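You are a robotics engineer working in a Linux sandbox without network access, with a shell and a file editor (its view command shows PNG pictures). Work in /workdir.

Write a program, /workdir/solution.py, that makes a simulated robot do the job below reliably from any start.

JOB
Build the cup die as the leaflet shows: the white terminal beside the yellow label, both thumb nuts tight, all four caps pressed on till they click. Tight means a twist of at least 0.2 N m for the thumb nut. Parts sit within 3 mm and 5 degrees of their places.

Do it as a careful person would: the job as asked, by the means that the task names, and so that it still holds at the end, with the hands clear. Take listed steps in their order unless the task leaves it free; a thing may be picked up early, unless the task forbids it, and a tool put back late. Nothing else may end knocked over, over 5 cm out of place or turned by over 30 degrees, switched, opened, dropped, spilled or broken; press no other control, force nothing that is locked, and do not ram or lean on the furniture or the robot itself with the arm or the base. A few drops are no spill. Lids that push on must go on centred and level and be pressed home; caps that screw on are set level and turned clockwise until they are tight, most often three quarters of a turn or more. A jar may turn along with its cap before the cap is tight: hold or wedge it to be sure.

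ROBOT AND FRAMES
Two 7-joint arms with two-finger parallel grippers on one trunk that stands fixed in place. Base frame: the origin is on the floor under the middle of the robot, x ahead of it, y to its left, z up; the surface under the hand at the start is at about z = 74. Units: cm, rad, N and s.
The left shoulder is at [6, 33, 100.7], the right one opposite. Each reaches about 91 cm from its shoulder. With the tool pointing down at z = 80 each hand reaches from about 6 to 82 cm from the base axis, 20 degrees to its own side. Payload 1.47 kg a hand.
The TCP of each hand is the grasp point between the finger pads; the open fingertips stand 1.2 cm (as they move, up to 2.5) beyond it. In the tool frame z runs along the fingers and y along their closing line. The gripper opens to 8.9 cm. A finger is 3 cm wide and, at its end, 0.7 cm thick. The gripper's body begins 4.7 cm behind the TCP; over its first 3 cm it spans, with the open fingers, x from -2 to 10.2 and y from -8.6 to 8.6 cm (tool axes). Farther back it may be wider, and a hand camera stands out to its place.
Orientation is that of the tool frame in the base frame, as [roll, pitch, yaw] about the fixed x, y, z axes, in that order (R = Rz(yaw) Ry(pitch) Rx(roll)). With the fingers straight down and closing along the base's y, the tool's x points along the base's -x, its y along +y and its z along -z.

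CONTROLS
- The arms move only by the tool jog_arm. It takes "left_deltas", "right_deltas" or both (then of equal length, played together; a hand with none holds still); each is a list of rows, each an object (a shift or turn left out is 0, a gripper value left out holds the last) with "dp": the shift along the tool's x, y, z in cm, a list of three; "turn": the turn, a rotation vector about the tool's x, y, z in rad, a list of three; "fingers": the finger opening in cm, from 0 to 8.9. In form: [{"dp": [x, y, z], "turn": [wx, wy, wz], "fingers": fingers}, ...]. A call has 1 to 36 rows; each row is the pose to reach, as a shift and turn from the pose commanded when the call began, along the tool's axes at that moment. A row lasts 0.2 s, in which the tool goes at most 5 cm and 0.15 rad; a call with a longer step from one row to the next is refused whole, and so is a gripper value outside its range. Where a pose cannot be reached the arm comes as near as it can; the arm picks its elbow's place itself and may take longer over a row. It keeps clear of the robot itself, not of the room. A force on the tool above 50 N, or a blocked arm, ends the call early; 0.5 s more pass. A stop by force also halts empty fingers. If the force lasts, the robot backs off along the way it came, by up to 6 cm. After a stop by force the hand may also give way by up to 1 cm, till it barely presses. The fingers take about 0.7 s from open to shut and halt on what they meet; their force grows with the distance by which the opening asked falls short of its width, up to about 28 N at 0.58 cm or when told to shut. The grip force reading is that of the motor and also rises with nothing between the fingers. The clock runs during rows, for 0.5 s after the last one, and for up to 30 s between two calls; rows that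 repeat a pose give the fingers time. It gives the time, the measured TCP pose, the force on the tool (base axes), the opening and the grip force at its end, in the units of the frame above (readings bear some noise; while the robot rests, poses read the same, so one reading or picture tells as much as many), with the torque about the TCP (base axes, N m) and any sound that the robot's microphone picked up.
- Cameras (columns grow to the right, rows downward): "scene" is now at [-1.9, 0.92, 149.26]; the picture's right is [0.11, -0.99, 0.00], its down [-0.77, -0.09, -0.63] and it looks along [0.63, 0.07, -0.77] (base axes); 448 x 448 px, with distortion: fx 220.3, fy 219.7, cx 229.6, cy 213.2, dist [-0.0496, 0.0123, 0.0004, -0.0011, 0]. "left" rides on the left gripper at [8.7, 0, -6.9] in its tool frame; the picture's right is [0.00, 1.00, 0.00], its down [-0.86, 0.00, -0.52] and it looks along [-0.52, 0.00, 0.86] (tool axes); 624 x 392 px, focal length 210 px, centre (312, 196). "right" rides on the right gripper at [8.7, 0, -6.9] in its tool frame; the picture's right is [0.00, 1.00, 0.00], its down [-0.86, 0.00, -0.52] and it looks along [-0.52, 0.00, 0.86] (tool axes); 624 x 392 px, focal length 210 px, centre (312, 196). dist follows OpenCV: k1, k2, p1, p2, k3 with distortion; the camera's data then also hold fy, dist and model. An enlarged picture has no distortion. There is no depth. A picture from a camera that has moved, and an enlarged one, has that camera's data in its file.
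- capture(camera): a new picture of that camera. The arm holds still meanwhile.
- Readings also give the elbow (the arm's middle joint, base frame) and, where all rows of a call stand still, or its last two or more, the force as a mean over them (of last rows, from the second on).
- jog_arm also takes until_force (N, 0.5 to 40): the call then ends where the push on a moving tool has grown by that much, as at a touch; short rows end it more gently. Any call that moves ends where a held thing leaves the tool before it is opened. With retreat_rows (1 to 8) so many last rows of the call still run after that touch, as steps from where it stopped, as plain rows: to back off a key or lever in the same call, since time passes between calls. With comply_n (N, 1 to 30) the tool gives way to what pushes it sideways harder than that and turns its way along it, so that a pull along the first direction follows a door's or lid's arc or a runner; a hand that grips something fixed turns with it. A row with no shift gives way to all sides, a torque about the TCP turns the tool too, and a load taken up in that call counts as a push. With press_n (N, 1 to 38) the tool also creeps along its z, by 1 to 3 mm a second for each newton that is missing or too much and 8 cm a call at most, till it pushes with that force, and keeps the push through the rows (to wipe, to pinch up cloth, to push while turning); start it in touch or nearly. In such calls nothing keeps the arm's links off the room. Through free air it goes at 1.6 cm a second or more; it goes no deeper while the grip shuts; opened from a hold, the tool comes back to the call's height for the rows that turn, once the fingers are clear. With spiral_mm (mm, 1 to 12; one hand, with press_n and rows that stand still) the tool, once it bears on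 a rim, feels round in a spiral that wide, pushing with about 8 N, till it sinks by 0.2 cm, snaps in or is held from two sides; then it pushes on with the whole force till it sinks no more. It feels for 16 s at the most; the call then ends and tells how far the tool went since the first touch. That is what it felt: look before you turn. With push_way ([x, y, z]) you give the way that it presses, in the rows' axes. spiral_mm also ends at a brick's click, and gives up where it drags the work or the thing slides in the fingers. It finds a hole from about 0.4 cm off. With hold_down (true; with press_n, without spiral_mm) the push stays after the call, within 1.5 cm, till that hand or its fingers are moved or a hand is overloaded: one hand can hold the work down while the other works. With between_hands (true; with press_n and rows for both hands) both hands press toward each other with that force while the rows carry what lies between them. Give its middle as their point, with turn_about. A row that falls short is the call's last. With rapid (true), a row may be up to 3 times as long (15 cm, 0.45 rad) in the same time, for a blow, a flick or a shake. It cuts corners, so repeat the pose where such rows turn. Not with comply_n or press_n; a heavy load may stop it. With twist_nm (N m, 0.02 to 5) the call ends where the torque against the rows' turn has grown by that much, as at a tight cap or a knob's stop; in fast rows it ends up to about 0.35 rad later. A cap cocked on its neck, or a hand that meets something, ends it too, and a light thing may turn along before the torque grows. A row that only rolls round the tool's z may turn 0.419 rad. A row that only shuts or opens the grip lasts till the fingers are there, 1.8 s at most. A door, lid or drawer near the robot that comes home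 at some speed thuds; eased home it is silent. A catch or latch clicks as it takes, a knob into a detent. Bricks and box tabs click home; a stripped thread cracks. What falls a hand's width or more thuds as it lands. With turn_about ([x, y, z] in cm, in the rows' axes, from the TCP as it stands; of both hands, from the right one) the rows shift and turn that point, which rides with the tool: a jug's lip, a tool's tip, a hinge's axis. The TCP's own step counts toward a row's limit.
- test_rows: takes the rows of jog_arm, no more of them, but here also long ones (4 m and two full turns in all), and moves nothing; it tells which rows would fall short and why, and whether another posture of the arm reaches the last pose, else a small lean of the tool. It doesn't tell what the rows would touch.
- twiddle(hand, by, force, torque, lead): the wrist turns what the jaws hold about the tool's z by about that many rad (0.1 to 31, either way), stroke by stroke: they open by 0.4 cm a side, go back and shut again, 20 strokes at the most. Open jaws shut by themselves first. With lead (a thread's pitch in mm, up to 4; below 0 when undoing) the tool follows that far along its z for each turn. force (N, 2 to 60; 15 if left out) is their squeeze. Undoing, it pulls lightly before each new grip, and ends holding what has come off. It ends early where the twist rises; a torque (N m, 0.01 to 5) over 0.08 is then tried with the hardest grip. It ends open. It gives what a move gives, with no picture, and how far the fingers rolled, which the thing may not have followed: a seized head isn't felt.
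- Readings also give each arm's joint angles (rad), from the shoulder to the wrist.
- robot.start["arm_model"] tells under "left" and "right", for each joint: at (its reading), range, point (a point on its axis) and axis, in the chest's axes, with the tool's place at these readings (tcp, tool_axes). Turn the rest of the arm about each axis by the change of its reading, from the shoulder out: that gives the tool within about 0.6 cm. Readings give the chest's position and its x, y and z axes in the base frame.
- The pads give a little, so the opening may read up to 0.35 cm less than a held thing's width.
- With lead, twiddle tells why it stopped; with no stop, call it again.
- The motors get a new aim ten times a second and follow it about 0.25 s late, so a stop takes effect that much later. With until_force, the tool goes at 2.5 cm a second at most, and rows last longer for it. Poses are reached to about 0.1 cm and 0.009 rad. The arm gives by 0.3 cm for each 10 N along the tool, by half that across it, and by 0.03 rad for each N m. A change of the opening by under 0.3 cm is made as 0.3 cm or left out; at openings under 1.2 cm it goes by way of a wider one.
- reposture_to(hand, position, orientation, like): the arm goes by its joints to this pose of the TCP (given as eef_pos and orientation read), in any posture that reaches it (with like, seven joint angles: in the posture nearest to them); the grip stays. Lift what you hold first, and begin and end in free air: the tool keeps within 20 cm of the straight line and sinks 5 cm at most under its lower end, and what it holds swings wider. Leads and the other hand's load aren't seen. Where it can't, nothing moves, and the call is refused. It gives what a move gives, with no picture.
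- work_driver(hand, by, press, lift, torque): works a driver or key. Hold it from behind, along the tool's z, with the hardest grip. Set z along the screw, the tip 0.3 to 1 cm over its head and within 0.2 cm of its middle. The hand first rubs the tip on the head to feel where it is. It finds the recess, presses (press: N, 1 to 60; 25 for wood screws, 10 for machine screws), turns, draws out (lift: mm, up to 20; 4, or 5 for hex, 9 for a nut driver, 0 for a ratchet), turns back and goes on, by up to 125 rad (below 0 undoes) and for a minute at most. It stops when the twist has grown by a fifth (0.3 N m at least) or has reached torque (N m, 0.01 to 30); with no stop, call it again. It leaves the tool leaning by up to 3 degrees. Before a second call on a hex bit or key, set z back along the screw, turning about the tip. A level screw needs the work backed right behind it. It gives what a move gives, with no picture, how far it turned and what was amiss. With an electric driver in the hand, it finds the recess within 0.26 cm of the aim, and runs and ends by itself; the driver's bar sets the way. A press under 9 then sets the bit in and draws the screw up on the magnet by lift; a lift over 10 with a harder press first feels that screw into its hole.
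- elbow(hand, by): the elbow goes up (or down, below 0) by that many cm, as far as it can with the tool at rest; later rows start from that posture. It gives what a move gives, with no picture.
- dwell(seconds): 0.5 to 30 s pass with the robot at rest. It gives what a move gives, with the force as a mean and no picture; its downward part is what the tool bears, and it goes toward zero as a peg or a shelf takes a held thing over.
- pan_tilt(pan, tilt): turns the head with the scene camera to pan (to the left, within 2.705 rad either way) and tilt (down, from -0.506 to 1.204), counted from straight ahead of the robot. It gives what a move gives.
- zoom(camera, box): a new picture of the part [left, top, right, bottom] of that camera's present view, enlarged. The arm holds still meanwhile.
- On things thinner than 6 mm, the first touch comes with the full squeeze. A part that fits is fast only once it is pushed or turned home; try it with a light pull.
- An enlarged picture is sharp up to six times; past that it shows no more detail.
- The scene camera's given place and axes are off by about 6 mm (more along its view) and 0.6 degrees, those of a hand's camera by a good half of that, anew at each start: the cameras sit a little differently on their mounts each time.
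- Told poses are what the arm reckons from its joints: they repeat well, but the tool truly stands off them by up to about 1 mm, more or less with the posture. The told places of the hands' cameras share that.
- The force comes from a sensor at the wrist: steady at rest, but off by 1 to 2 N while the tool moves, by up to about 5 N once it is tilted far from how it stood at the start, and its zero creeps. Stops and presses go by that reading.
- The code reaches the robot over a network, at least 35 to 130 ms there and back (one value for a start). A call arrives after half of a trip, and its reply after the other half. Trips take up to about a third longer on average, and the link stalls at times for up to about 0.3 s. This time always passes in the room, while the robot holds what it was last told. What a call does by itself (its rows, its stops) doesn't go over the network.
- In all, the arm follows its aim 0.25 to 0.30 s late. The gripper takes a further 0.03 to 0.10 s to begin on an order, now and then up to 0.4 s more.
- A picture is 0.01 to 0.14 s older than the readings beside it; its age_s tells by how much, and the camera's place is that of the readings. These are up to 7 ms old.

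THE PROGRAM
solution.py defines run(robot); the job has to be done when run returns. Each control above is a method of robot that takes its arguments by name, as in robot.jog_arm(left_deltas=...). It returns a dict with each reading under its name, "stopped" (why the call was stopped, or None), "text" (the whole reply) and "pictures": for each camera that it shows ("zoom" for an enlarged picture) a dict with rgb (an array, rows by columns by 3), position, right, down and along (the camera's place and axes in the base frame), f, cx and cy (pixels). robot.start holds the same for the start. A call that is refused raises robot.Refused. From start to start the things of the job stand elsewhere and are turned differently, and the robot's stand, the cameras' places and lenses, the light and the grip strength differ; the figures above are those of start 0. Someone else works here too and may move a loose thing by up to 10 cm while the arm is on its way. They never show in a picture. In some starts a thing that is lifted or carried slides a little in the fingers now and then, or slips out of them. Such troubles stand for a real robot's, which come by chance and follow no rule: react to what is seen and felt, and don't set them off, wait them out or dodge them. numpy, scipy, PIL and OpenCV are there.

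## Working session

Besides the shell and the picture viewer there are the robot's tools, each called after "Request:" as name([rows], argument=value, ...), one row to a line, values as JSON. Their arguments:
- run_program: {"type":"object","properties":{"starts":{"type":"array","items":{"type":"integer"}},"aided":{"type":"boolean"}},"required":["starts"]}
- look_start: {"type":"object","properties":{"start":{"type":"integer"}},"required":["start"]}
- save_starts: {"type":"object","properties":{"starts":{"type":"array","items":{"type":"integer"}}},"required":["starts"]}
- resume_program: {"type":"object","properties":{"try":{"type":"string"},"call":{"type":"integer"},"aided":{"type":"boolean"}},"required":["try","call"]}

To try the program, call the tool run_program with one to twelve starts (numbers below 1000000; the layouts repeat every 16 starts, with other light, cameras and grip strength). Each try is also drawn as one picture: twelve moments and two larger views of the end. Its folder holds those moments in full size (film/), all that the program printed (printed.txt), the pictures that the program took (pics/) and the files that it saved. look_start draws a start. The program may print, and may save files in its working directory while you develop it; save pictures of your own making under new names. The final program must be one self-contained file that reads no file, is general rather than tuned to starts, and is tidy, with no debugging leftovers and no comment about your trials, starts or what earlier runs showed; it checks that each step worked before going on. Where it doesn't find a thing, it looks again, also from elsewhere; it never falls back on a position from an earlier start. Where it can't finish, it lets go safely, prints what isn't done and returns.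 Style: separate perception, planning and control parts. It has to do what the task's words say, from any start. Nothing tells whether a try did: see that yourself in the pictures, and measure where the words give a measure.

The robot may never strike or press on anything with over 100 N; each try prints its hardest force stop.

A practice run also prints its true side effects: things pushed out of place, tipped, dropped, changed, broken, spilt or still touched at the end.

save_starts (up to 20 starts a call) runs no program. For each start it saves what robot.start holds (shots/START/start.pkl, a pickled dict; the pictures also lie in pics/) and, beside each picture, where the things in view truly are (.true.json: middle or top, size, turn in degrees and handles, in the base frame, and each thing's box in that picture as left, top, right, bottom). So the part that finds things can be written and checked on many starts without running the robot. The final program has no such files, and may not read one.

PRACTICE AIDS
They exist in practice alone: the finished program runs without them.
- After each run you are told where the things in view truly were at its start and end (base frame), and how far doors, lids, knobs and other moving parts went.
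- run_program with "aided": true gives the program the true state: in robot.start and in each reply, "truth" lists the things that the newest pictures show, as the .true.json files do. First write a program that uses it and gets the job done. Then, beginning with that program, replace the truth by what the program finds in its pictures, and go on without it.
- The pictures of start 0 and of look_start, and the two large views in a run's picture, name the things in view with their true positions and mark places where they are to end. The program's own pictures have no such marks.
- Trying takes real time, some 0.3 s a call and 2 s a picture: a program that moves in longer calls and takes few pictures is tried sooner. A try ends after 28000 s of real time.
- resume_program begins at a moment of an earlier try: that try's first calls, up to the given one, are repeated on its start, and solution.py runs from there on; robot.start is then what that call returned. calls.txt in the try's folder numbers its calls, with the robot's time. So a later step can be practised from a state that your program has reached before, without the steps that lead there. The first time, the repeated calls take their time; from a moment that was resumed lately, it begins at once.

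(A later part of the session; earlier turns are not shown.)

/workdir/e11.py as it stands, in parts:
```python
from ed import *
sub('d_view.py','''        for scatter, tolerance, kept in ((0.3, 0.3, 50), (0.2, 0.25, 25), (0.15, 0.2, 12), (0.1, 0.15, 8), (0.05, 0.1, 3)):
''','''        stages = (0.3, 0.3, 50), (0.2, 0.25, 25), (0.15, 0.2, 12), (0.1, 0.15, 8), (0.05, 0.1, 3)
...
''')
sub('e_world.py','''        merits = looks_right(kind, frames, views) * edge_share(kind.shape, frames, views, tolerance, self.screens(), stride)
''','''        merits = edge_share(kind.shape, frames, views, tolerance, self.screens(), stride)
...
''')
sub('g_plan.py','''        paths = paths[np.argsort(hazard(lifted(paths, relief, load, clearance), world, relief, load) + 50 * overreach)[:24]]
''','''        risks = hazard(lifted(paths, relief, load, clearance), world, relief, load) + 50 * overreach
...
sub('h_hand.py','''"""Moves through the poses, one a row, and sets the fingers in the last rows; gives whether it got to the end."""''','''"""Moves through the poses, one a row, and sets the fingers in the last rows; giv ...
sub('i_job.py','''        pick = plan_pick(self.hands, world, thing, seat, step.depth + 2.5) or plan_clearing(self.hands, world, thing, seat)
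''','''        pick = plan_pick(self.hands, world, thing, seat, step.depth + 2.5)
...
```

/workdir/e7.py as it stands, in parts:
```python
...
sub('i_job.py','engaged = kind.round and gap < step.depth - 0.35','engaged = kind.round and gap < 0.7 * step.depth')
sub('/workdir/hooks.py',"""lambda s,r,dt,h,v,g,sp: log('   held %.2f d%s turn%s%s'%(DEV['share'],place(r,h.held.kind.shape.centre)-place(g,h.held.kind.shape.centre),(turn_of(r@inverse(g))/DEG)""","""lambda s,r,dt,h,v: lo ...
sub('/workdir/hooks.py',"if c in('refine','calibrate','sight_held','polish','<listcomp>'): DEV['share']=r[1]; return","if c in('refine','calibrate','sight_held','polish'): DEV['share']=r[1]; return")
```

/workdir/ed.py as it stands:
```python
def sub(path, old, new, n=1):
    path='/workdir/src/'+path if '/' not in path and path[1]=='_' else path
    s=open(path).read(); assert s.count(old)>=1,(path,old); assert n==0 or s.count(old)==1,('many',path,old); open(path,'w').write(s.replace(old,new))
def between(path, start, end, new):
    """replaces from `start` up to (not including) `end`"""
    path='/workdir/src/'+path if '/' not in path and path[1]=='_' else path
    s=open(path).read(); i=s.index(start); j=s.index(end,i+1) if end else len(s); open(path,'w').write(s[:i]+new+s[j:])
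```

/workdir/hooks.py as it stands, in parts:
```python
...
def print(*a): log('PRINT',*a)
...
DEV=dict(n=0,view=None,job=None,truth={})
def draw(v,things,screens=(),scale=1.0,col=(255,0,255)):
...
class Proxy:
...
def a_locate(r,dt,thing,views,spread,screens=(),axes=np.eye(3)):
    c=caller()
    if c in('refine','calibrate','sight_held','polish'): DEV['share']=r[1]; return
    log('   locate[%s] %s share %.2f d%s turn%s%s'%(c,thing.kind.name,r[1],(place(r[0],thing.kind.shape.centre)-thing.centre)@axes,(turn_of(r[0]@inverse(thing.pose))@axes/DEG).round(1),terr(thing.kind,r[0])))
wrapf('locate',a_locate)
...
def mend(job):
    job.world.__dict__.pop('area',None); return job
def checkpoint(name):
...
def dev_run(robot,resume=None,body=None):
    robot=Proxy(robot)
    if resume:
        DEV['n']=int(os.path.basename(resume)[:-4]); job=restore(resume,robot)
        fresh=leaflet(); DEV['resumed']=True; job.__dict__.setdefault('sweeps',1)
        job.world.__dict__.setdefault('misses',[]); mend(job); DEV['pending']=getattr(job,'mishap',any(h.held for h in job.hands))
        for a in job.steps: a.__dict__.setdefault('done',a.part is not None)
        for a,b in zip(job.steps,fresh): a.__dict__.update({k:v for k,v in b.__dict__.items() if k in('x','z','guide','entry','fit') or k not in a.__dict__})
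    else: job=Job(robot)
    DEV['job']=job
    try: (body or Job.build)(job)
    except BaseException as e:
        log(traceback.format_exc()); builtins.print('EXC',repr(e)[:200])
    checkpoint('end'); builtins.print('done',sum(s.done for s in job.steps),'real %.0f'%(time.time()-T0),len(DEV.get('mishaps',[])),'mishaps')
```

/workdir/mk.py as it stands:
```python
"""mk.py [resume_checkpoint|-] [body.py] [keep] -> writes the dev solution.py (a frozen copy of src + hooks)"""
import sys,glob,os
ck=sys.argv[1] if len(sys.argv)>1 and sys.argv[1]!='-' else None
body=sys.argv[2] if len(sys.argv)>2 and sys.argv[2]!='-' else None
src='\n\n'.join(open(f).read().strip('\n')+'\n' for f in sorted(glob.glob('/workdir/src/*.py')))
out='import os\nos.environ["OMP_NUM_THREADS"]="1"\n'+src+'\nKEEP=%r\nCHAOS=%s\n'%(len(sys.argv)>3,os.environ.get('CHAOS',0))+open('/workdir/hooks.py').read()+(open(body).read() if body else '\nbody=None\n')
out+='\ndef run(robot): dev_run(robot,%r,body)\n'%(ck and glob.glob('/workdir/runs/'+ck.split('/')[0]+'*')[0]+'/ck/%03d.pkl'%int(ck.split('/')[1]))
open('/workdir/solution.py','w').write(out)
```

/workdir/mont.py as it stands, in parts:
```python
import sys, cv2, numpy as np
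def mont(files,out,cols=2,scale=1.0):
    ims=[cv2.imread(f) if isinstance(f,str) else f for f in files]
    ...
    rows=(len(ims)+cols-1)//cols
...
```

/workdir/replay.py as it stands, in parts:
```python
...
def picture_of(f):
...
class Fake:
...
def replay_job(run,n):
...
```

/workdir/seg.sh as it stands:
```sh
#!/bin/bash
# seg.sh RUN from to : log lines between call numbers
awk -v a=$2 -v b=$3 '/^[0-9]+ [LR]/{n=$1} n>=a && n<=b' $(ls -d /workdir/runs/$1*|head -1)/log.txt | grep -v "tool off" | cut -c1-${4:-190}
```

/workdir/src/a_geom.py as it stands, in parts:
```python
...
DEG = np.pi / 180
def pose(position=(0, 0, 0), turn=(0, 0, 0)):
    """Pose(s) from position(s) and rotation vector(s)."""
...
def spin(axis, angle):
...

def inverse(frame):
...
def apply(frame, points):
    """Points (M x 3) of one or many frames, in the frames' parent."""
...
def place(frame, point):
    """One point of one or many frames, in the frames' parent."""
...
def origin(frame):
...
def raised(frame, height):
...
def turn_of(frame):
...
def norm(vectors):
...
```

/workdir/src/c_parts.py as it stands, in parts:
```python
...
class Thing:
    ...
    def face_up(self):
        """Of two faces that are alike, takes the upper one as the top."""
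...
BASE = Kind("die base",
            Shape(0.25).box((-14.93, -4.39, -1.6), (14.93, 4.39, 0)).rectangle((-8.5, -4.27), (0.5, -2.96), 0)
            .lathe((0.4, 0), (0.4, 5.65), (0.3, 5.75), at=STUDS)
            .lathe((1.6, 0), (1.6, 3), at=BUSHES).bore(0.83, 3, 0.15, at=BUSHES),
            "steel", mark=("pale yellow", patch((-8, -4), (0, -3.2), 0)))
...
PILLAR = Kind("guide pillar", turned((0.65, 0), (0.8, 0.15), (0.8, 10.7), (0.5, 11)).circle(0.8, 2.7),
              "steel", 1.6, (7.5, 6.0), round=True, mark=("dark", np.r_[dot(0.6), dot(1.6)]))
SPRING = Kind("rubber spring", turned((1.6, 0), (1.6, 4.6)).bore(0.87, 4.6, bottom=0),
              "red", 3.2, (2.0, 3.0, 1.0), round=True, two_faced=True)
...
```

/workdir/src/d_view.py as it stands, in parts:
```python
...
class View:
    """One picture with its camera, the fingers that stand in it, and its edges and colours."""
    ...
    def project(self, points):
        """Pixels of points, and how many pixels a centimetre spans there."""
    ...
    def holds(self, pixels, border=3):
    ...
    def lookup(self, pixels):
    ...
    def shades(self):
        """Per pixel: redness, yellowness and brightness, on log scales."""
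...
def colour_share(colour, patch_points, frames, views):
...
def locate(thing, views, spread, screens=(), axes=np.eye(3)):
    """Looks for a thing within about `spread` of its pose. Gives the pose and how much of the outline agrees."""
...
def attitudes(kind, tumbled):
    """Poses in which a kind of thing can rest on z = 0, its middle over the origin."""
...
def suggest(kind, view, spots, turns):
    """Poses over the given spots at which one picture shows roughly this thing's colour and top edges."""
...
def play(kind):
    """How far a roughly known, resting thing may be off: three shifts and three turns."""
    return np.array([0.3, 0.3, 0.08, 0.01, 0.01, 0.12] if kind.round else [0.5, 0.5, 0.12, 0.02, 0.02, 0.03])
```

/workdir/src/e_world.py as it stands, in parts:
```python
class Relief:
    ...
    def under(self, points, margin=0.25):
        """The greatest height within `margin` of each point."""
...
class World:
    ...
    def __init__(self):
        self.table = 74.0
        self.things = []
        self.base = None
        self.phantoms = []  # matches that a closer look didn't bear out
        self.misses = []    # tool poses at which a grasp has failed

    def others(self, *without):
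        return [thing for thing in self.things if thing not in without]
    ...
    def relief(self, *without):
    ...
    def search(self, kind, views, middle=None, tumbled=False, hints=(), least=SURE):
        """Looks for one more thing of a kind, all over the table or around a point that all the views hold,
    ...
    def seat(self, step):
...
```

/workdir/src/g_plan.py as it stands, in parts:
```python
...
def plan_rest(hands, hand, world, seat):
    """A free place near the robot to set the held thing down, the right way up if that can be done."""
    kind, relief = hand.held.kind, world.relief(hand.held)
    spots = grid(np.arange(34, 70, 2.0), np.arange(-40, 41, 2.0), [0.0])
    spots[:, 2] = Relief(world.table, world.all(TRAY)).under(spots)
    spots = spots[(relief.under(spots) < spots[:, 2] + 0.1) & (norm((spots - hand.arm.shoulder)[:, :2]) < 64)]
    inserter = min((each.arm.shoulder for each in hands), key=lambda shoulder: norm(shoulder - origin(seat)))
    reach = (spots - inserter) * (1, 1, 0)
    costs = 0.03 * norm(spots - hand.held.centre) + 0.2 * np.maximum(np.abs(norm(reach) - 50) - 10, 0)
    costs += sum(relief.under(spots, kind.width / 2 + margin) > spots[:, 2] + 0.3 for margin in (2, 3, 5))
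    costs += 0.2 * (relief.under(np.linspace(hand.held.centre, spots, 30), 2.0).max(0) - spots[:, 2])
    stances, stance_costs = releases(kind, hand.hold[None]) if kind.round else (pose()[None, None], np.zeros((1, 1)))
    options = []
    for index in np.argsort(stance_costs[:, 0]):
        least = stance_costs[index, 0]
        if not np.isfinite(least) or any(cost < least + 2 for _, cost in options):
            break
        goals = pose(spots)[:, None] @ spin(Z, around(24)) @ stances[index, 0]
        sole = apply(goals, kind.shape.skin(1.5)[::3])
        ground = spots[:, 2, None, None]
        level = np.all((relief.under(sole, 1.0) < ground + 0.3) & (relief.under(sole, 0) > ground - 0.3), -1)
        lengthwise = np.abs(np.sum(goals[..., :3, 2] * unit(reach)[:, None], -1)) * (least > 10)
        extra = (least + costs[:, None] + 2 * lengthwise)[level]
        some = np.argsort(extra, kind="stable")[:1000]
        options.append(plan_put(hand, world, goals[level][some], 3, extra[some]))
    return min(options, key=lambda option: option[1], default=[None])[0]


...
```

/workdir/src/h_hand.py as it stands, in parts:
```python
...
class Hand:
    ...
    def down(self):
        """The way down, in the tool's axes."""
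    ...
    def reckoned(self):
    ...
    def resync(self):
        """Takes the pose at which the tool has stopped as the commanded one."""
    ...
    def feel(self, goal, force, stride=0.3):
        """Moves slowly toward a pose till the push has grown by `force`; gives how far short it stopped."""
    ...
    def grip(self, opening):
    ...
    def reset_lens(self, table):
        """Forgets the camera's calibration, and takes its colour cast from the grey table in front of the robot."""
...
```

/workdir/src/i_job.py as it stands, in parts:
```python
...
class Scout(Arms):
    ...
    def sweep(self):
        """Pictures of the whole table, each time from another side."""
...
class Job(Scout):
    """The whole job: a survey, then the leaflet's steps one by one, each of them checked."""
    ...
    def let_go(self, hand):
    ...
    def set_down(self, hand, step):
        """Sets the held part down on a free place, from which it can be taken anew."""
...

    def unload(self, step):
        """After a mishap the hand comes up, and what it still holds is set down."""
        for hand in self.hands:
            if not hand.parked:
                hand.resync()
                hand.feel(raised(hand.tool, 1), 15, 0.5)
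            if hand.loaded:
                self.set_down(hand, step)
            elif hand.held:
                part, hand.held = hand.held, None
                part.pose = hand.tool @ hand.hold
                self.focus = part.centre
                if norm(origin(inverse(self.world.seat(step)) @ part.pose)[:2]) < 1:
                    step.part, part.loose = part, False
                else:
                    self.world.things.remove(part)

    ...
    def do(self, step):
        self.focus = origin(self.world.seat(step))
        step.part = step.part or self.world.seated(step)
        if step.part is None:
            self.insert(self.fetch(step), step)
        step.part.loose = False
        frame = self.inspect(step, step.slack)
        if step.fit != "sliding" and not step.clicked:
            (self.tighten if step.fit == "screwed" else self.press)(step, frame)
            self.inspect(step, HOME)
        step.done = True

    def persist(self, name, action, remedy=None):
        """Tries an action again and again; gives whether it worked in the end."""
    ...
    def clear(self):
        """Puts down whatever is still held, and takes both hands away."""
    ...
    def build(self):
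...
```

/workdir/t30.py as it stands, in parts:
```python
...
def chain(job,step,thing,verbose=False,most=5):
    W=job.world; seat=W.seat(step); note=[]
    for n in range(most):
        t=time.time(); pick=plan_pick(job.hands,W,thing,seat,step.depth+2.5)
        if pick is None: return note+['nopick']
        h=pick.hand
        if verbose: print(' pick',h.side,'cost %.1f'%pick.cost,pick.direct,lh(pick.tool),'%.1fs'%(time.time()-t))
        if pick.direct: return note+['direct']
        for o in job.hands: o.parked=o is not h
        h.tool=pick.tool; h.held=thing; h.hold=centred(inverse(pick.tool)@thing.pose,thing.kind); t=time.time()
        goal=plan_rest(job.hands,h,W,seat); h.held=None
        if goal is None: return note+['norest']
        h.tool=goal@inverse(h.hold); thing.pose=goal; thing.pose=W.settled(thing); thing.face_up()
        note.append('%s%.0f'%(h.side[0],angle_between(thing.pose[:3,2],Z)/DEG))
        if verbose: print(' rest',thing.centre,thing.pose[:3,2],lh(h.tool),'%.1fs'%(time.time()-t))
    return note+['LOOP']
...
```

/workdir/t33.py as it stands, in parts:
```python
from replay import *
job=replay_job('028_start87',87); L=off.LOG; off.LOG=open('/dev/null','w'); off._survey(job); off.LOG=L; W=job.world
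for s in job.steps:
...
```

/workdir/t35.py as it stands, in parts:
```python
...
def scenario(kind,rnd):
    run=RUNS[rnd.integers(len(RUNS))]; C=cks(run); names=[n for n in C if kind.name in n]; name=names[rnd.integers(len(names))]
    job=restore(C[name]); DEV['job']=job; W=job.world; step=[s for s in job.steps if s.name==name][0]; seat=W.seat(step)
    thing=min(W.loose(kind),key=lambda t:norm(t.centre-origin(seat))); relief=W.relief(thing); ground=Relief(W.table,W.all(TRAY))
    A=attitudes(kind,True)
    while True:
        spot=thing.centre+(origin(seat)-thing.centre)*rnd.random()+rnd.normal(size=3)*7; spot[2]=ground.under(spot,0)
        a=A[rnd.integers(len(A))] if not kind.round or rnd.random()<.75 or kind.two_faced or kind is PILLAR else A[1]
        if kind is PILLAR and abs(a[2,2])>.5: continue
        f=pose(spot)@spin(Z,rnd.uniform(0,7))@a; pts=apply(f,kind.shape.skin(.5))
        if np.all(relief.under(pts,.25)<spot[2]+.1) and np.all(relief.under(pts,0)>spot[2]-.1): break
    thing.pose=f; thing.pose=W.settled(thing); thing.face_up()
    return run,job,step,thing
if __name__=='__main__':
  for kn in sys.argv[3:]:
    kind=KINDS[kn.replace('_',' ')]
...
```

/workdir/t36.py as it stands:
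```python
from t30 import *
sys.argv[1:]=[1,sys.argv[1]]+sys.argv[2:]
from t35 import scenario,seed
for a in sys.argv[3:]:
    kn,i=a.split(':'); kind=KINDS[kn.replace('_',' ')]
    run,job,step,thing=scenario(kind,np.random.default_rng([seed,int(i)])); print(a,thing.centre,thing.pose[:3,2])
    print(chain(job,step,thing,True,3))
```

```bash
cd /workdir && python - <<'E'
from ed import *
sub('e_world.py','''        self.misses = []    # tool poses at which a grasp has failed
''','''        self.misses = []    # tool poses at which a grasp has failed
        self.rests = []     # places at which the present step has set things down
''')
sub('g_plan.py','''    costs += 0.2 * (relief.under(np.linspace''','''    costs += sum(2 * (norm(spots - rest) < 8) for rest in world.rests)
    costs += 0.2 * (relief.under(np.linspace''')
sub('i_job.py','''        thing.face_up()

    def fetch''','''        thing.face_up()
        self.world.rests.append(thing.centre)

    def fetch''')
sub('i_job.py','''        step.done = True
''','''        step.done = True
        self.world.rests.clear()
''')
sub('hooks.py',"job.world.__dict__.pop('area',None); return job","job.world.__dict__.setdefault('rests',[]); return job")
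sub('t30.py',"W=job.world; seat=W.seat(step); note=[]","W=mend(job).world; seat=W.seat(step); note=[]")
sub('t30.py',"thing.face_up()\n","thing.face_up(); W.rests.append(thing.centre)\n")
sub('t35.py',"most=4","most=6")
E
cat > t37.py <<'E'
from replay import *
job=replay_job('028_start82',82); W=job.world
for h in job.hands: h.reset_lens(74)
views=job.sweep(); print(job.hands[0].lens.grey,job.hands[1].lens.grey)
true=pose((53.5,8,76.8))@spin(Z,-90*DEG); ims=[]
for v in sorted(views,key=lambda view: norm(origin(view.frame)[:2]-(65,0)))[:8]:
    if not v.holds(v.project(place(true,BASE.shape.centre))[0]): continue
    t=Thing(BASE,true); f,s=locate(t,[v],np.array([.9,.9,.9,.01,.01,.03]))
    spots=W.spots(.7)+1.2*Z; fr=suggest(BASE,v,spots,attitudes(BASE,False))
    d=norm(origin(fr)-origin(f))+10*norm(turn_of(fr@inverse(f)))
    print(origin(v.frame),'share %.2f'%s,'colour %.2f'%colour_share('steel',BASE.shape.paint,f[None],[v])[0],'mark %.2f'%colour_share(*BASE.mark,f[None],[v])[0],'best sugg',d.min(initial=99).round(2), v.shades[v.lookup(v.project(apply(f,BASE.mark[1]))[0])].mean(0))
    ims.append(draw(v,[replace(t,pose=f)]))
mont(ims,'v/a.png',2)
E
python t37.py; (python t35.py 20 2 guide_pillar  > v/o1.txt 2>&1 &); python t36.py 1 pillar_cap:5; python t35.py 16 2 thumb_nut > v/o2.txt; cat v/o1.txt v/o2.txt | sed 's/  */ /g'
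```

```text
[0.96 1.   0.95] [0.97 1.   0.95]
   locate[<module>] die base share 0.85 d[0.72 0.23 1.17] turn[-0.4 -0.3 0. ]
[ 59.42  13.94 113.01] share 0.85 colour 0.97 mark 1.00 best sugg 1.3 [0.13 0.68 0.37]
pillar_cap:5 [65.57 12.9  76.5 ] [-1.   -0.02  0.  ]
 pick left cost 14.7 False p[65.57 12.9  78.54] head -179 tilt -0 1.4s
 rest [64.  18.  76.5] [-1.  0. -0.] p[64.   18.   78.54] head 180 tilt -0 1.6s
 pick left cost 14.7 False p[64.   18.   78.54] head 180 tilt -0 1.0s
 rest [64.  26.  76.5] [-1.  0. -0.] p[64.   26.   78.54] head 180 tilt -0 1.6s
 pick left cost 8.9 False p[62.95 25.47 78.47] head -0 tilt -0 1.4s
 rest [66.15 33.45 76.06] [-0.  0.  1.] p[66.32 32.8  78.5 ] head -75 tilt 60 2.9s
['l90', 'l90', 'l0', 'LOOP']
guide_pillar 0 73 [ 64.7 -26.3 76. ] [1. 0.1 0. ] r90 l0 direct 8s
guide_pillar 1 68 [63.1 1.7 76.1] [0.3 1. 0. ] l0 direct 4s
guide_pillar 2 71 [ 62. -27.6 75.8] [-0.3 1. 0. ] r0 direct 3s
guide_pillar 3 78 [62.3 -5.5 76. ] [ 0.1 -1. 0. ] r0 direct 5s
guide_pillar 4 73 [ 51.5 -23.9 76. ] [ 0.4 -0.9 0. ] r0 direct 4s
guide_pillar 5 73 [ 63.8 -23.7 76. ] [-0.8 0.6 0. ] r0 direct 4s
guide_pillar 6 66 [ 69.2 -17.5 76.1] [-0. -1. 0.] r0 direct 4s
guide_pillar 7 72 [ 65.3 -18.7 75.9] [0. 1. 0.] r0 direct 4s
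guide_pillar 8 71 [55.8 19.8 75.8] [-0.5 -0.9 0. ] l0 direct 5s
guide_pillar 9 78 [ 65. -26.1 76. ] [1. 0.1 0. ] r0 direct 4s
guide_pillar 10 73 [ 73.9 -40.6 74.8] [0.9 0.3 0. ] r90 r0 direct 7s
guide_pillar 11 71 [61.2 17.3 75.8] [-0.8 -0.6 0. ] l0 direct 5s
guide_pillar 12 71 [ 41.3 -20.5 74.6] [0.6 0.8 0. ] l0 direct 5s
guide_pillar 13 73 [64.8 -5.7 76. ] [0.9 0.5 0. ] r90 r0 direct 6s
guide_pillar 14 73 [36.5 11.4 74.8] [-1. -0.1 0. ] r0 direct 5s
guide_pillar 15 78 [62.9 3.3 76. ] [-0.4 0.9 0. ] r90 l0 direct 15s
guide_pillar 16 64 [60.6 21.2 76. ] [ 0.6 -0.8 0. ] l0 direct 5s
guide_pillar 17 64 [68.6 -9.2 76. ] [-1. 0.3 0. ] r0 direct 4s
guide_pillar 18 68 [68.8 -2.6 76.1] [0. 1. 0.] l0 direct 4s
guide_pillar 19 78 [ 68.6 -29.4 76. ] [-0.4 0.9 0. ] r0 direct 4s
thumb_nut 0 73 [ 40.1 -11.5 74.9] [ 0. -0. -1.] l91 l0 direct 10s
thumb_nut 1 68 [59.6 4.1 76.6] [ 0.3 1. -0. ] nopick 0s
thumb_nut 2 71 [ 52.1 -27.9 76.3] [-0.3 1. -0. ] r0 direct 5s
thumb_nut 3 78 [ 53.2 -30.9 76. ] [-0. -0. -1.] r180 r91 r0 direct 15s
thumb_nut 4 73 [ 48. -21.2 76.1] [ 0. 0. -1.] r91 r0 direct 11s
thumb_nut 5 73 [ 50.3 -19.9 76.6] [ 0.5 -0.9 -0. ] r0 direct 5s
thumb_nut 6 66 [ 53.2 -20.7 76.6] [-0. -1. -0.] r0 direct 5s
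thumb_nut 7 72 [ 54.5 -29.3 76.5] [ 0.7 0.7 -0. ] r0 direct 5s
thumb_nut 8 71 [ 47.6 -23.5 76.3] [-0.9 -0.3 -0. ] l0 direct 6s
thumb_nut 9 78 [ 51.4 -23. 76. ] [ 0. 0. -1.] r91 r0 direct 11s
thumb_nut 10 73 [ 54. -22.4 76.1] [-0. 0. -1.] r91 r0 direct 10s
thumb_nut 11 71 [ 42. -31.7 75.1] [-0. -1. -0.] r0 direct 8s
thumb_nut 12 71 [ 60. -27.7 75.8] [-0. -0. -1.] r91 r0 direct 6s
thumb_nut 13 73 [ 39.5 -32. 75.4] [-1. -0. -0.] l0 direct 4s
thumb_nut 14 73 [60.7 -6.2 76.6] [ 0.8 0.5 -0. ] l0 direct 4s
thumb_nut 15 78 [ 60. -12.7 76.5] [ 1. -0. -0.] r0 direct 4s
```

View /workdir/v/a.png

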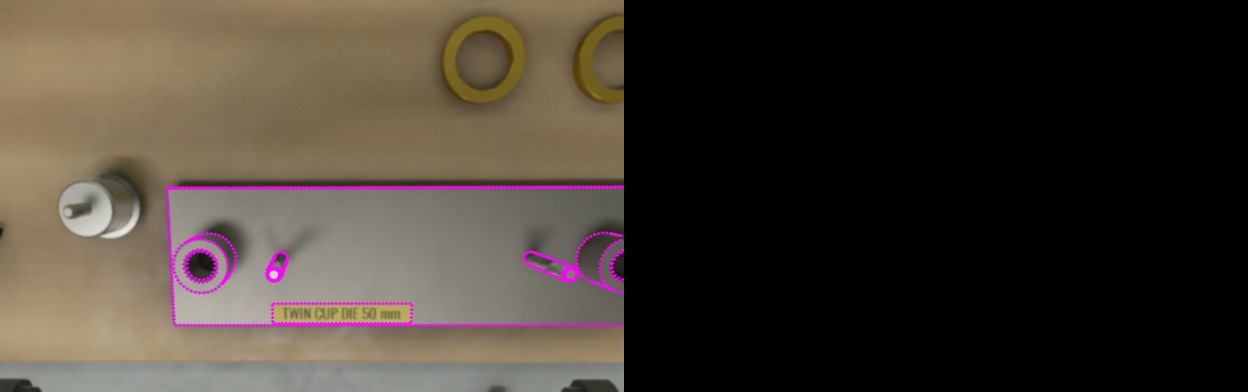

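```bash
cd /workdir && python - <<'E'
from ed import *
sub('d_view.py','''    return np.array([0.3, 0.3, 0.08, 0.01, 0.01, 0.12] if kind.round else [0.5, 0.5, 0.12, 0.02, 0.02, 0.03])''',
'''    height = 0.6 if kind is BASE else 0.12      # the base is found before the cameras are calibrated
    return np.array([0.3, 0.3, 0.08, 0.01, 0.01, 0.12] if kind.round else [0.5, 0.5, height, 0.02, 0.02, 0.03])''')
E
cat > t38.py <<'E'
from replay import *
off.LOG=open('/dev/null','w')
for n in range(80,88):
    job=replay_job('028_start%d'%n,82 if n!=87 else 87); W=job.world
    for h in job.hands:
        side=h.side; h.first_view=View(picture_of('runs/028_start%d/pics/000_%s.png'%(n,side)),h.lens,8.9); h.reset_lens(74)
    views=job.sweep(); out=[]
    for v in sorted(views,key=lambda view: norm(origin(view.frame)[:2]-(65,0))):
        b=W.search(BASE,[v]); W.things.clear()
        if b: out.append((origin(b.pose).round(1),round(turn_of(b.pose)[2]/DEG)))
    print(n,out,flush=True)
E
python t38.py
mkdir -p runs/028_start87/ck && cp v/s87.pkl runs/028_start87/ck/382.pkl && cat > b3.py <<'E'
def body(job):
    job.__dict__.pop('look',None)
    proxy=DEV['proxy']; rep=proxy.dwell(seconds=0.5)
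    for h in job.hands: h.robot=proxy; h.reply=rep; h.tool=h.reckoned()
    for s in job.steps:
        if s.kind is SPRING: s.done=True
    job.steps=[s for s in job.steps if s.kind is PILLAR]
    Job.build(job)
E
python - <<'E'
from ed import *
sub('hooks.py',"    robot=Proxy(robot)\n","    robot=DEV['proxy']=Proxy(robot)\n")
E
python mk.py 028_start87/382 b3.py keep
```

```text
80 [(array([53.5,  8.1, 76.8]), -90)]
81 [(array([58.4, -2. , 77.3]), -90), (array([58.6, -2. , 76.7]), -90)]
82 [(array([54.2,  8.2, 77.9]), -90)]
83 [(array([53.1, -1.5, 76.1]), -90), (array([53.5, -2.1, 77.3]), -90)]
84 [(array([53.4,  3.1, 77.1]), -90), (array([53. ,  3.1, 76.2]), -90)]
85 [(array([53.4, -7.1, 77. ]), -90)]
86 [(array([53.8,  3. , 76.4]), -90), (array([53.2,  3.1, 76.9]), -90)]
87 [(array([53.6, -2.5, 77.3]), -90), (array([54. , -2. , 77.3]), -90)]
```

Request:
resume_program(try="028_start87", call=382)

```text
start 87: the program ran to its end; ended at 1368 s after 61 calls; force stops 0; side effects: none; picture: runs/030_start87/film.png
truly, at the start (base frame, cm): insulating plate middle [45.6, 26.9, 75.5], turned -67.0 degrees; heater plate middle [59.4, 26.0, 75.8], turned -90.0 degrees; cavity block middle [77.3, 31.6, 76.3], turned -35.0 degrees; punch plate middle [74.5, -2.0, 75.8], turned -90.0 degrees; ejector plug middle [40.5, -0.8, 75.0], turned -8.0 degrees; cup punch middle [65.5, 12.4, 78.7], turned 107.0 degrees; draw ring middle [65.5, -6.5, 75.7], turned -90.0 degrees; guide pillar middle [73.5, -24.5, 80.7], turned -90.0 degrees; rubber spring middle [66.0, -23.5, 77.5], turned -90.0 degrees; ejector plug middle [49.5, -27.0, 76.2], turned -90.0 degrees; cup punch middle [65.5, 1.5, 78.7], turned -90.0 degrees; draw ring middle [65.5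, -14.7, 75.7], turned -90.0 degrees; guide pillar middle [73.5, -31.5, 80.7], turned -90.0 degrees; rubber spring middle [74.3, -35.7, 77.5], turned -2.0 degrees; thumb nut middle [49.5, -32.5, 76.0], turned 90.0 degrees; punch cap middle [60.2, -19.6, 76.0], turned 41.0 degrees
truly, at the end (base frame, cm): insulating plate middle [53.6, -2.0, 77.2], turned -90.0 degrees; heater plate middle [53.0, -2.0, 78.2], turned -90.0 degrees; cavity block middle [53.5, -1.9, 79.9], turned -90.0 degrees; punch plate middle [74.5, -2.0, 75.8], turned -90.0 degrees; ejector plug middle [53.6, 1.0, 78.6], turned -23.0 degrees; cup punch middle [53.6, -4.9, 83.1], turned 32.0 degrees; draw ring middle [53.6, 1.0, 81.5], turned -71.0 degrees; guide pillar middle [53.5, 10.5, 82.3], turned -37.0 degrees; rubber spring middle [66.0, -23.5, 77.5], turned -90.0 degrees; ejector plug middle [53.6, -4.8, 78.6], turned -88.0 degrees; cup punch middle [53.6, 1.0, 83.1], turned -64.0 degrees; draw ring middle [53.6, -4.9, 81.5], turned -34.0 degrees; guide pillar middle [53.5, -14.3, 82.3], turned -75.0 degrees; rubber spring middle [74.3, -35.7, 77.5], turned -2.0 degrees; thumb nut middle [53.5, 6.0, 81.8], turned 106.0 degrees; punch cap middle [60.2, -19.6, 76.0], turned 41.0 degrees
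done 2 real 1806 0 mishaps
```

```bash
cd /workdir; ./seg.sh 030_start87 380 425; ls runs/030_start87/o/*.jpg | head -12 | xargs python mont.py v/a.png 4 0.55
```

```text
383 R dwell second=0.5 p[66.16 -1.93 94.63] F[-0.3 0.3 0.6] w8.88
=== left guide pillar (checkpoint 383, real 1523s)
   plan_pick left cost 7.7 direct False p[66.86 2.72 78.23] head -107 tilt -30 hold [-4.76 0. 5.4 ] 1.2s
384 R 8r p[54.86 -7.78 99.87] F[0.1 0.5 0.2] w8.88
385 R repostu p[29.97 -51.98 103.97] F[0.1 0.5 0.2] w8.88
386 L 24r f8.9 p[66.65 2.88 82.92] F[0.2 -0.3 -0.3] w8.88
   refine guide pillar merit 0.86 at [66.48 1.25 75.94] lean 89.8
388 L 5r f3.0 p[66.83 2.49 79.33] F[0.2 -0.3 -0.2] w2.95
   refine guide pillar merit 0.93 at [66.46 1.24 75.94] lean 89.9
390 L 3r p[66.84 2.52 79.24] F[0.1 -0.3 -0.3] w2.95
391 L 4r until_=5 p[66.89 2.53 78.19] F[0.2 -0.3 -0.2] w3.00
392 L 1r f0.0 p[66.88 2.53 78.2 ] F[-0.2 -0.2 0.1] w1.60
   held 0.93 d[0.01 -0. -0.02] turn[0. -0.1 0. ]
   plan_put p[64.01 15.69 81.98] head -90 tilt 60 c4.1 1.4s
394 L 22r p[64.08 15.77 83.84] F[0.5 -0.9 -1.1] w1.60
395 L 13r until_=4 p[64.14 15.78 81.94] F[0.1 -1. 0.4] w1.60 STOP 10: touch
396 L 1r f2.4 p[64.15 15.78 81.95] F[0.4 -0.9 0.7] w2.39
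   plan_pick left cost 0.1 direct True p[64.06 18.04 85.14] head 165 tilt 0 hold [0. 0. 10.] 1.8s
397 L 29r f8.9 p[64.02 18.15 92.56] F[0.2 -0.5 0.2] w8.88
   refine guide pillar merit 0.98 at [64.03 17.94 80.59] lean 0.1
399 L 5r f3.0 p[64.14 17.89 89.05] F[-0.1 -0.5 0.4] w2.95
   refine guide pillar merit 0.98 at [63.99 17.92 80.54] lean 0.1
401 L 3r p[64.05 17.87 88.95] F[-0.1 -0.5 0.2] w2.95
402 L 9r until_=5 p[64.07 17.86 84.97] F[0.1 -0.5 0.1] w2.95
403 L 1r f0.0 p[64.08 17.85 85. ] F[0. -0.3 0.4] w1.60
   held 0.87 d[0.01 0.01 -0.01] turn[0.2 -0. -0. ]
   plan_put p[53.54 10.36 86.71] head 165 tilt -0 c0.0 0.1s
405 L 15r p[53.62 10.32 91.9 ] F[-0.2 -0.3 -1.5] w1.60
   held 0.86 d[-0.03 0. -0.01] turn[0.2 -0.3 -0. ]
   locate[sight_die] die share 0.85 d[-0.06 0.1 0. ] turn[-0. -0. -0.2]
   locate[sight_seat] die base share 0.78 d[0.01 0.01 -0. ] turn[-0. -0. -0.]
407 L 4r p[53.6 10.47 90.05] F[-0.2 -0.5 -1.5] w1.60
   held 0.82 d[-0.02 0.01 -0.02] turn[0.1 -0.5 -0. ]
409 L 20r until_=3 p[53.57 10.43 86.6 ] F[0. -0.6 -1.4] w1.60 STOP 20: touch
PRINT gap -0.04 [0.2 -0.1 0.1 0.01 0.02 0.01]
410 L 1r f2.4 p[53.59 10.42 86.65] F[0.1 -0.6 0.3] w2.39
411 L 6r p[53.59 10.45 92.2 ] F[-0.1 -0.5 0.1] w2.39
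   locate[sight_die] die share 0.87 d[0.01 -0.01 0. ] turn[-0. -0. 0.]
   locate[sight_part] guide pillar share 0.92 d[-0.1 -0. -0.15] turn[-0. -0. -0.]
   part [0.01 -0.09 -0.15]
=== right guide pillar (checkpoint 412, real 1646s)
   plan_pick right cost 0.3 direct True p[73.46 -31.4 85.08] head 180 tilt 0 hold [0. 0. 10.] 1.5s
413 L 8r p[53.57 10.46 99.84] F[-0.1 -0.4 0. ] w2.39
414 L repostu p[29.93 52.03 103.92] F[0.1 -0.6 0. ] w2.39
415 R 18r f8.9 p[73.64 -31.59 92.71] F[0.2 0.2 0.5] w8.88
   refine guide pillar merit 0.97 at [73.36 -31.39 80.55] lean 0.8
417 R 5r f3.0 p[73.44 -31.54 89.12] F[0.1 0.2 0.6] w3.00
   refine guide pillar merit 0.97 at [73.29 -31.42 80.56] lean 1.2
419 R 3r p[73.43 -31.47 89. ] F[0.1 0.3 0.7] w3.00
420 R 9r until_=5 p[73.38 -31.4 85.12] F[-0.2 0.6 0.5] w3.00
421 R 1r f0.0 p[73.38 -31.45 85.14] F[0. 0.1 0.5] w1.60
   held 0.79 d[-0.01 -0. -0.04] turn[-0.2 -0.7 0. ]
   plan_put p[53.59 -14.35 86.75] head -165 tilt 0 c0.0 0.1s
423 R 23r p[53.57 -14.38 91.97] F[-0.2 0.1 -1.2] w1.60
   held 0.80 d[0.02 0.01 0.13] turn[-0.1 1.8 -0. ]
   locate[sight_die] die share 0.83 d[0.01 0.08 0. ] turn[-0. -0. -0.]
   locate[sight_seat] die base share 0.76 d[0.01 -0.04 0. ] turn[-0. -0. -0.]
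425 R 4r p[53.73 -14.37 90.34] F[-0.1 0.1 -0.9] w1.60
   held 0.81 d[0. -0. 0.] turn[-0. -0. 0.]
```

View /workdir/v/a.png

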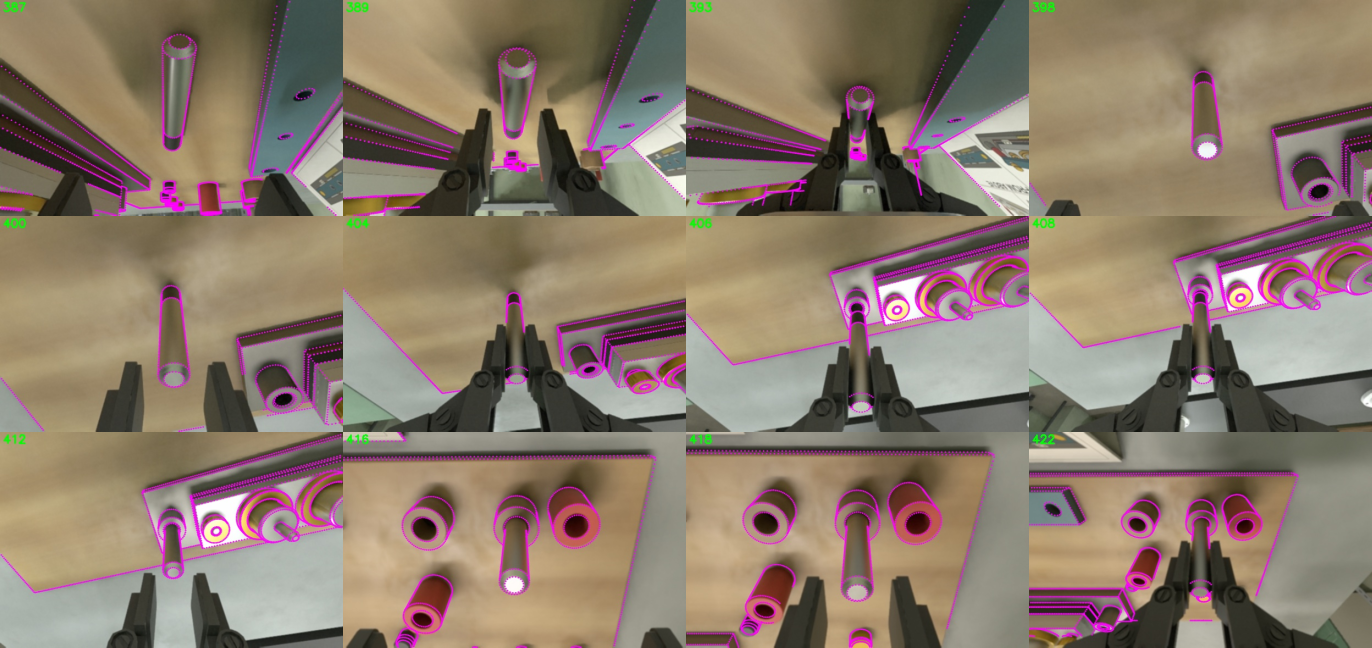

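```bash
cd /workdir && awk '{printf "%s:%s ",$1,substr($4,1,2)}' runs/028_start87/calls.txt | cut -d' ' -f225-362 | sed 's/:jo//g'; python zp.py 028_start87 262 310 4 .55
```

```text
225:zo 226 227:zo 228 229 230 231:zo 232 233 234 235:tw 236:tw 237:tw 238:tw 239 240:zo 241 242:zo 243 244:zo 245 246 247 248:zo 249 250:zo 251 252:zo 253 254:zo 255 256 257 258:zo 259 260:re 261 262 263:zo 264 265:zo 266 267 268 269:zo 270 271:zo 272 273:zo 274 275 276 277:zo 278 279:re 280 281:zo 282 283:zo 284 285 286 287:zo 288 289:zo 290 291:zo 292 293 294 295 296:zo 297 298:zo 299 300:zo 301 302:zo 303 304:zo 305 306:zo 307 308:zo 309 310 311 312:zo 313 314 315 316:zo 317 318:zo 319 320:zo 321 322:zo 323 324:zo 325 326 327:zo 328 329:zo 330 331:zo 332 333:zo 334 335:zo 336 337:zo 338 339:zo 340 341 342 343:zo 344 345:zo 346 347:zo 348 349 350 351:zo 352 353:zo 354 355:zo 356 357 358 359:zo 360 361 362
373 373
263 [73.98, 10.31, 95.59] [-0.5025, 0.1338, -0.8542]
265 [73.82, 10.17, 92.11] [-0.5008, 0.138, -0.8545]
269 [73.83, 10.2, 87.21] [-0.4935, 0.1308, -0.8599]
271 [53.66, -13.68, 95.09] [-0.0062, 0.5207, -0.8537]
273 [53.52, -13.61, 93.43] [-0.0016, 0.5137, -0.8579]
277 [53.32, -13.56, 98.03] [0.0092, 0.5146, -0.8574]
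281 [71.61, -0.35, 89.14] [-0.3704, -0.3654, -0.854]
283 [71.55, -0.24, 85.79] [-0.3672, -0.3687, -0.854]
287 [71.69, -0.33, 84.57] [-0.3671, -0.3683, -0.8542]
289 [57.84, 8.56, 96.05] [-0.259, -0.4462, -0.8567]
291 [57.96, 8.49, 94.3] [-0.2546, -0.4488, -0.8566]
296 [54.44, -3.72, 109.61] [0.003, -0.0181, -0.9998]
298 [60.01, 5.5, 113.13] [-0.2934, -0.2066, -0.9334]
300 [47.61, 4.34, 106.13] [0.0618, -0.0351, -0.9974]
302 [53.71, -15.85, 108.87] [-0.0078, 0.5891, -0.8081]
304 [58.16, 1.02, 103.5] [-0.3575, -0.0037, -0.9339]
306 [73.94, -12.45, 89.29] [-0.4978, -0.1322, -0.8572]
308 [73.93, -12.38, 85.82] [-0.504, -0.1319, -0.8536]
```

View /workdir/v/a.png

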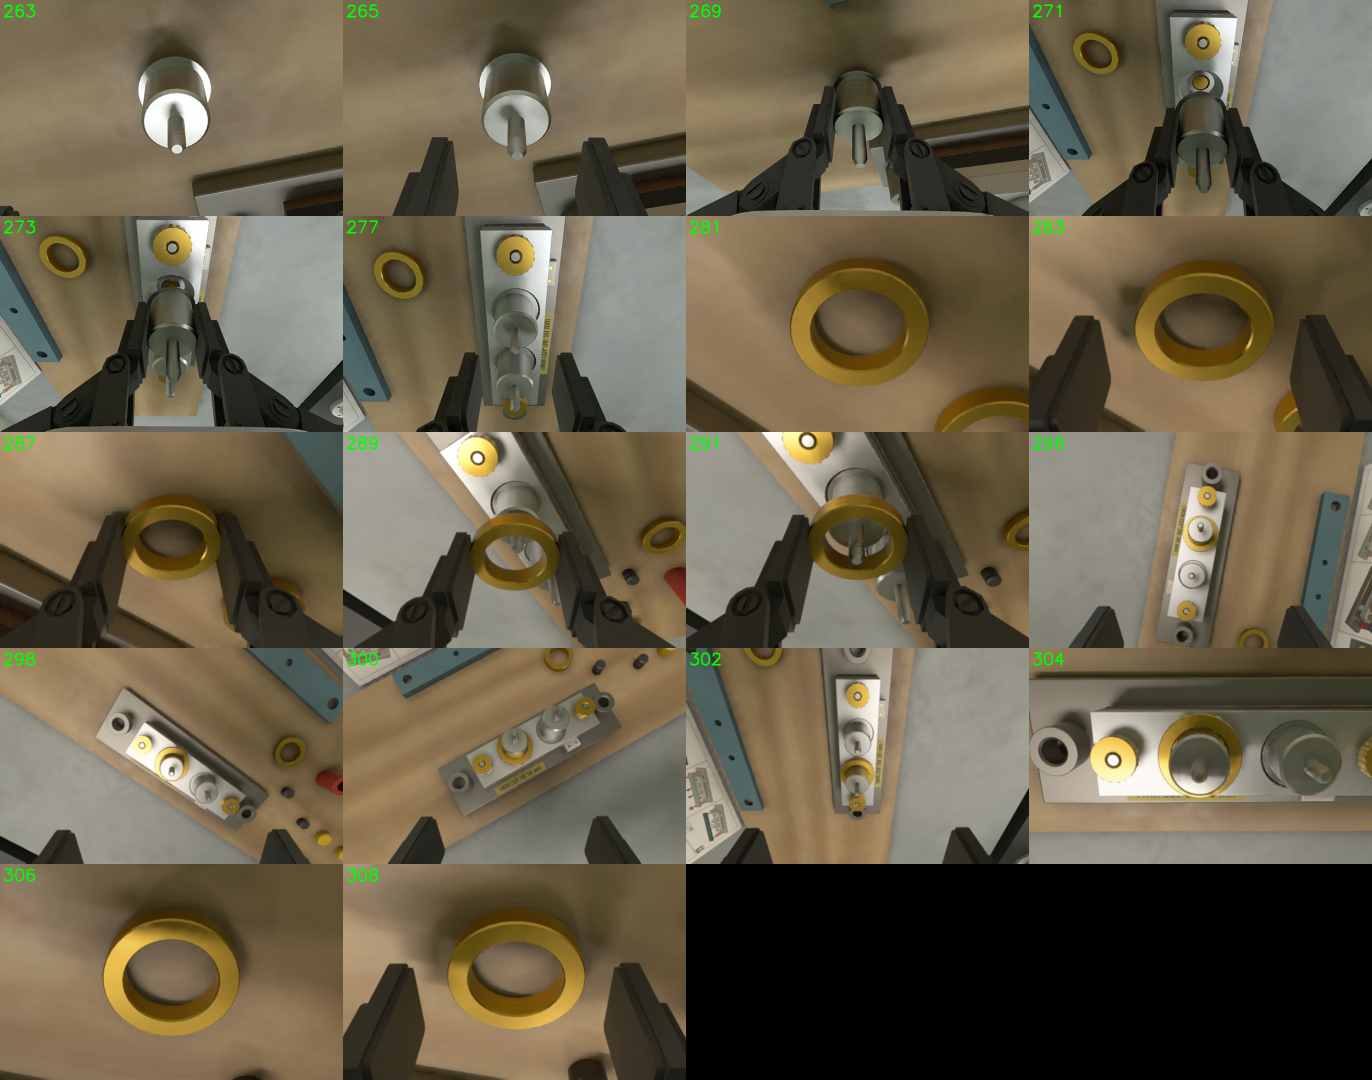

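```bash
cd /workdir && python - <<'E'
from ed import *
between('i_job.py','    def unload(self, step):','                part, hand.held = hand.held, None','''    def empty(self, hand):
        """Lowers whatever the fingers shut on till it rests on something, and lets go of it."""
        hand.grip(0)
        if hand.width > 0.5:
            hand.feel(raised(hand.tool, self.world.table - origin(hand.tool)[2]), 4, 0.5)
            hand.grip(min(hand.width + 0.8, self.OPEN))

    def unload(self, step):
        """After a mishap the hand comes up, and what it still holds is set down."""
        for hand in self.hands:
            slipped = hand.held and not hand.loaded
            if not hand.parked:
                hand.resync()
                if slipped:
                    self.empty(hand)
                hand.feel(raised(hand.tool, 1), 15, 0.5)
            if hand.loaded and not slipped:
                self.set_down(hand, step)
            elif hand.held:
''')
sub('i_job.py','''            if hand.loaded:
                hand.feel(raised(hand.tool, self.world.table - origin(hand.tool)[2]), 4, 0.5)
                self.let_go(hand)
            hand.held = None
''','''            if hand.held:
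                self.empty(hand)
                hand.held.pose, hand.held = hand.tool @ hand.hold, None
''')
E
awk '{printf "%s:%s ",$1,substr($4,1,2)}' runs/028_start84/calls.txt | cut -d' ' -f255-440 | sed 's/:jo//g'; python zp.py 028_start84 335 400 5 .44 | head -40
```

```text
255 256:tw 257:tw 258:tw 259:tw 260 261:zo 262 263:zo 264 265:zo 266 267 268 269:zo 270 271:zo 272 273:zo 274 275 276 277:zo 278 279 280 281:tw 282:tw 283:tw 284:tw 285 286:zo 287 288:zo 289 290:zo 291 292 293 294:zo 295 296:zo 297 298:zo 299 300 301 302:zo 303 304:zo 305 306:zo 307 308 309 310:zo 311 312 313 314 315:zo 316 317:zo 318 319:zo 320 321:zo 322 323:zo 324 325:zo 326 327:zo 328 329:zo 330 331 332:zo 333 334:zo 335 336:zo 337 338:zo 339 340:zo 341 342 343:zo 344 345:zo 346 347:zo 348 349:zo 350 351:zo 352 353 354:zo 355 356:zo 357 358 359 360:zo 361 362 363 364 365:zo 366 367:zo 368 369 370 371:zo 372 373:zo 374 375:zo 376 377 378 379:zo 380 381:zo 382 383:zo 384 385 386 387:zo 388 389:zo 390 391:zo 392 393 394 395 396 397:zo 398 399:zo 400 401:zo 402 403 404 405:zo 406 407 408 409:zo 410 411:zo 412 413:zo 414 415:zo 416 417:zo 418 419 420:zo 421 422:zo 423 424:zo 425 426:zo 427 428:zo 429 430:zo 431 432:zo 433 434 435 436:zo 437 438:zo 439 440:zo
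219 219
336 [60.04, 4.63, 113.19] [-0.2959, -0.2061, -0.9327]
338 [47.61, 3.61, 106.25] [0.0561, -0.0265, -0.9981]
340 [53.59, -16.66, 108.98] [-0.0004, 0.5853, -0.8107]
343 [25.59, 3.97, 98.82] [0.5901, -0.066, -0.8047]
345 [38.67, -0.21, 98.48] [0.006, -0.0168, -0.9999]
347 [40.96, 6.9, 102.07] [-0.24, -0.2717, -0.9319]
349 [36.34, 2.98, 95.68] [-0.0998, 0.0309, -0.9945]
351 [40.14, -8.73, 98.8] [-0.1424, 0.5761, -0.805]
354 [24.74, 2.96, 84.43] [0.9212, -0.0468, -0.3862]
356 [24.68, 3.16, 80.93] [0.9212, -0.0396, -0.3871]
360 [24.72, 3.42, 77.49] [0.9236, -0.043, -0.3809]
365 [40.35, 11.54, 94.51] [-0.2607, -0.448, -0.8552]
367 [40.52, 11.59, 90.93] [-0.2579, -0.4474, -0.8563]
371 [40.53, 11.67, 85.98] [-0.2619, -0.4495, -0.854]
373 [55.94, 8.46, 95.23] [-0.1334, -0.4973, -0.8572]
375 [55.77, 8.72, 93.56] [-0.1332, -0.4977, -0.8571]
379 [55.97, 8.78, 97.92] [-0.1401, -0.4991, -0.8552]
381 [71.74, 4.75, 89.36] [-0.3635, -0.3679, -0.8559]
383 [71.66, 4.62, 85.81] [-0.3603, -0.3576, -0.8616]
387 [71.64, 4.7, 84.47] [-0.3645, -0.3672, -0.8557]
389 [59.78, 12.07, 95.99] [-0.3687, -0.3633, -0.8556]
391 [59.93, 12.36, 94.1] [-0.375, -0.3772, -0.8468]
397 [59.79, 12.28, 95.38] [-0.3749, -0.3762, -0.8473]
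399 [73.17, -5.28, 89.38] [-0.4484, -0.2533, -0.8572]
```

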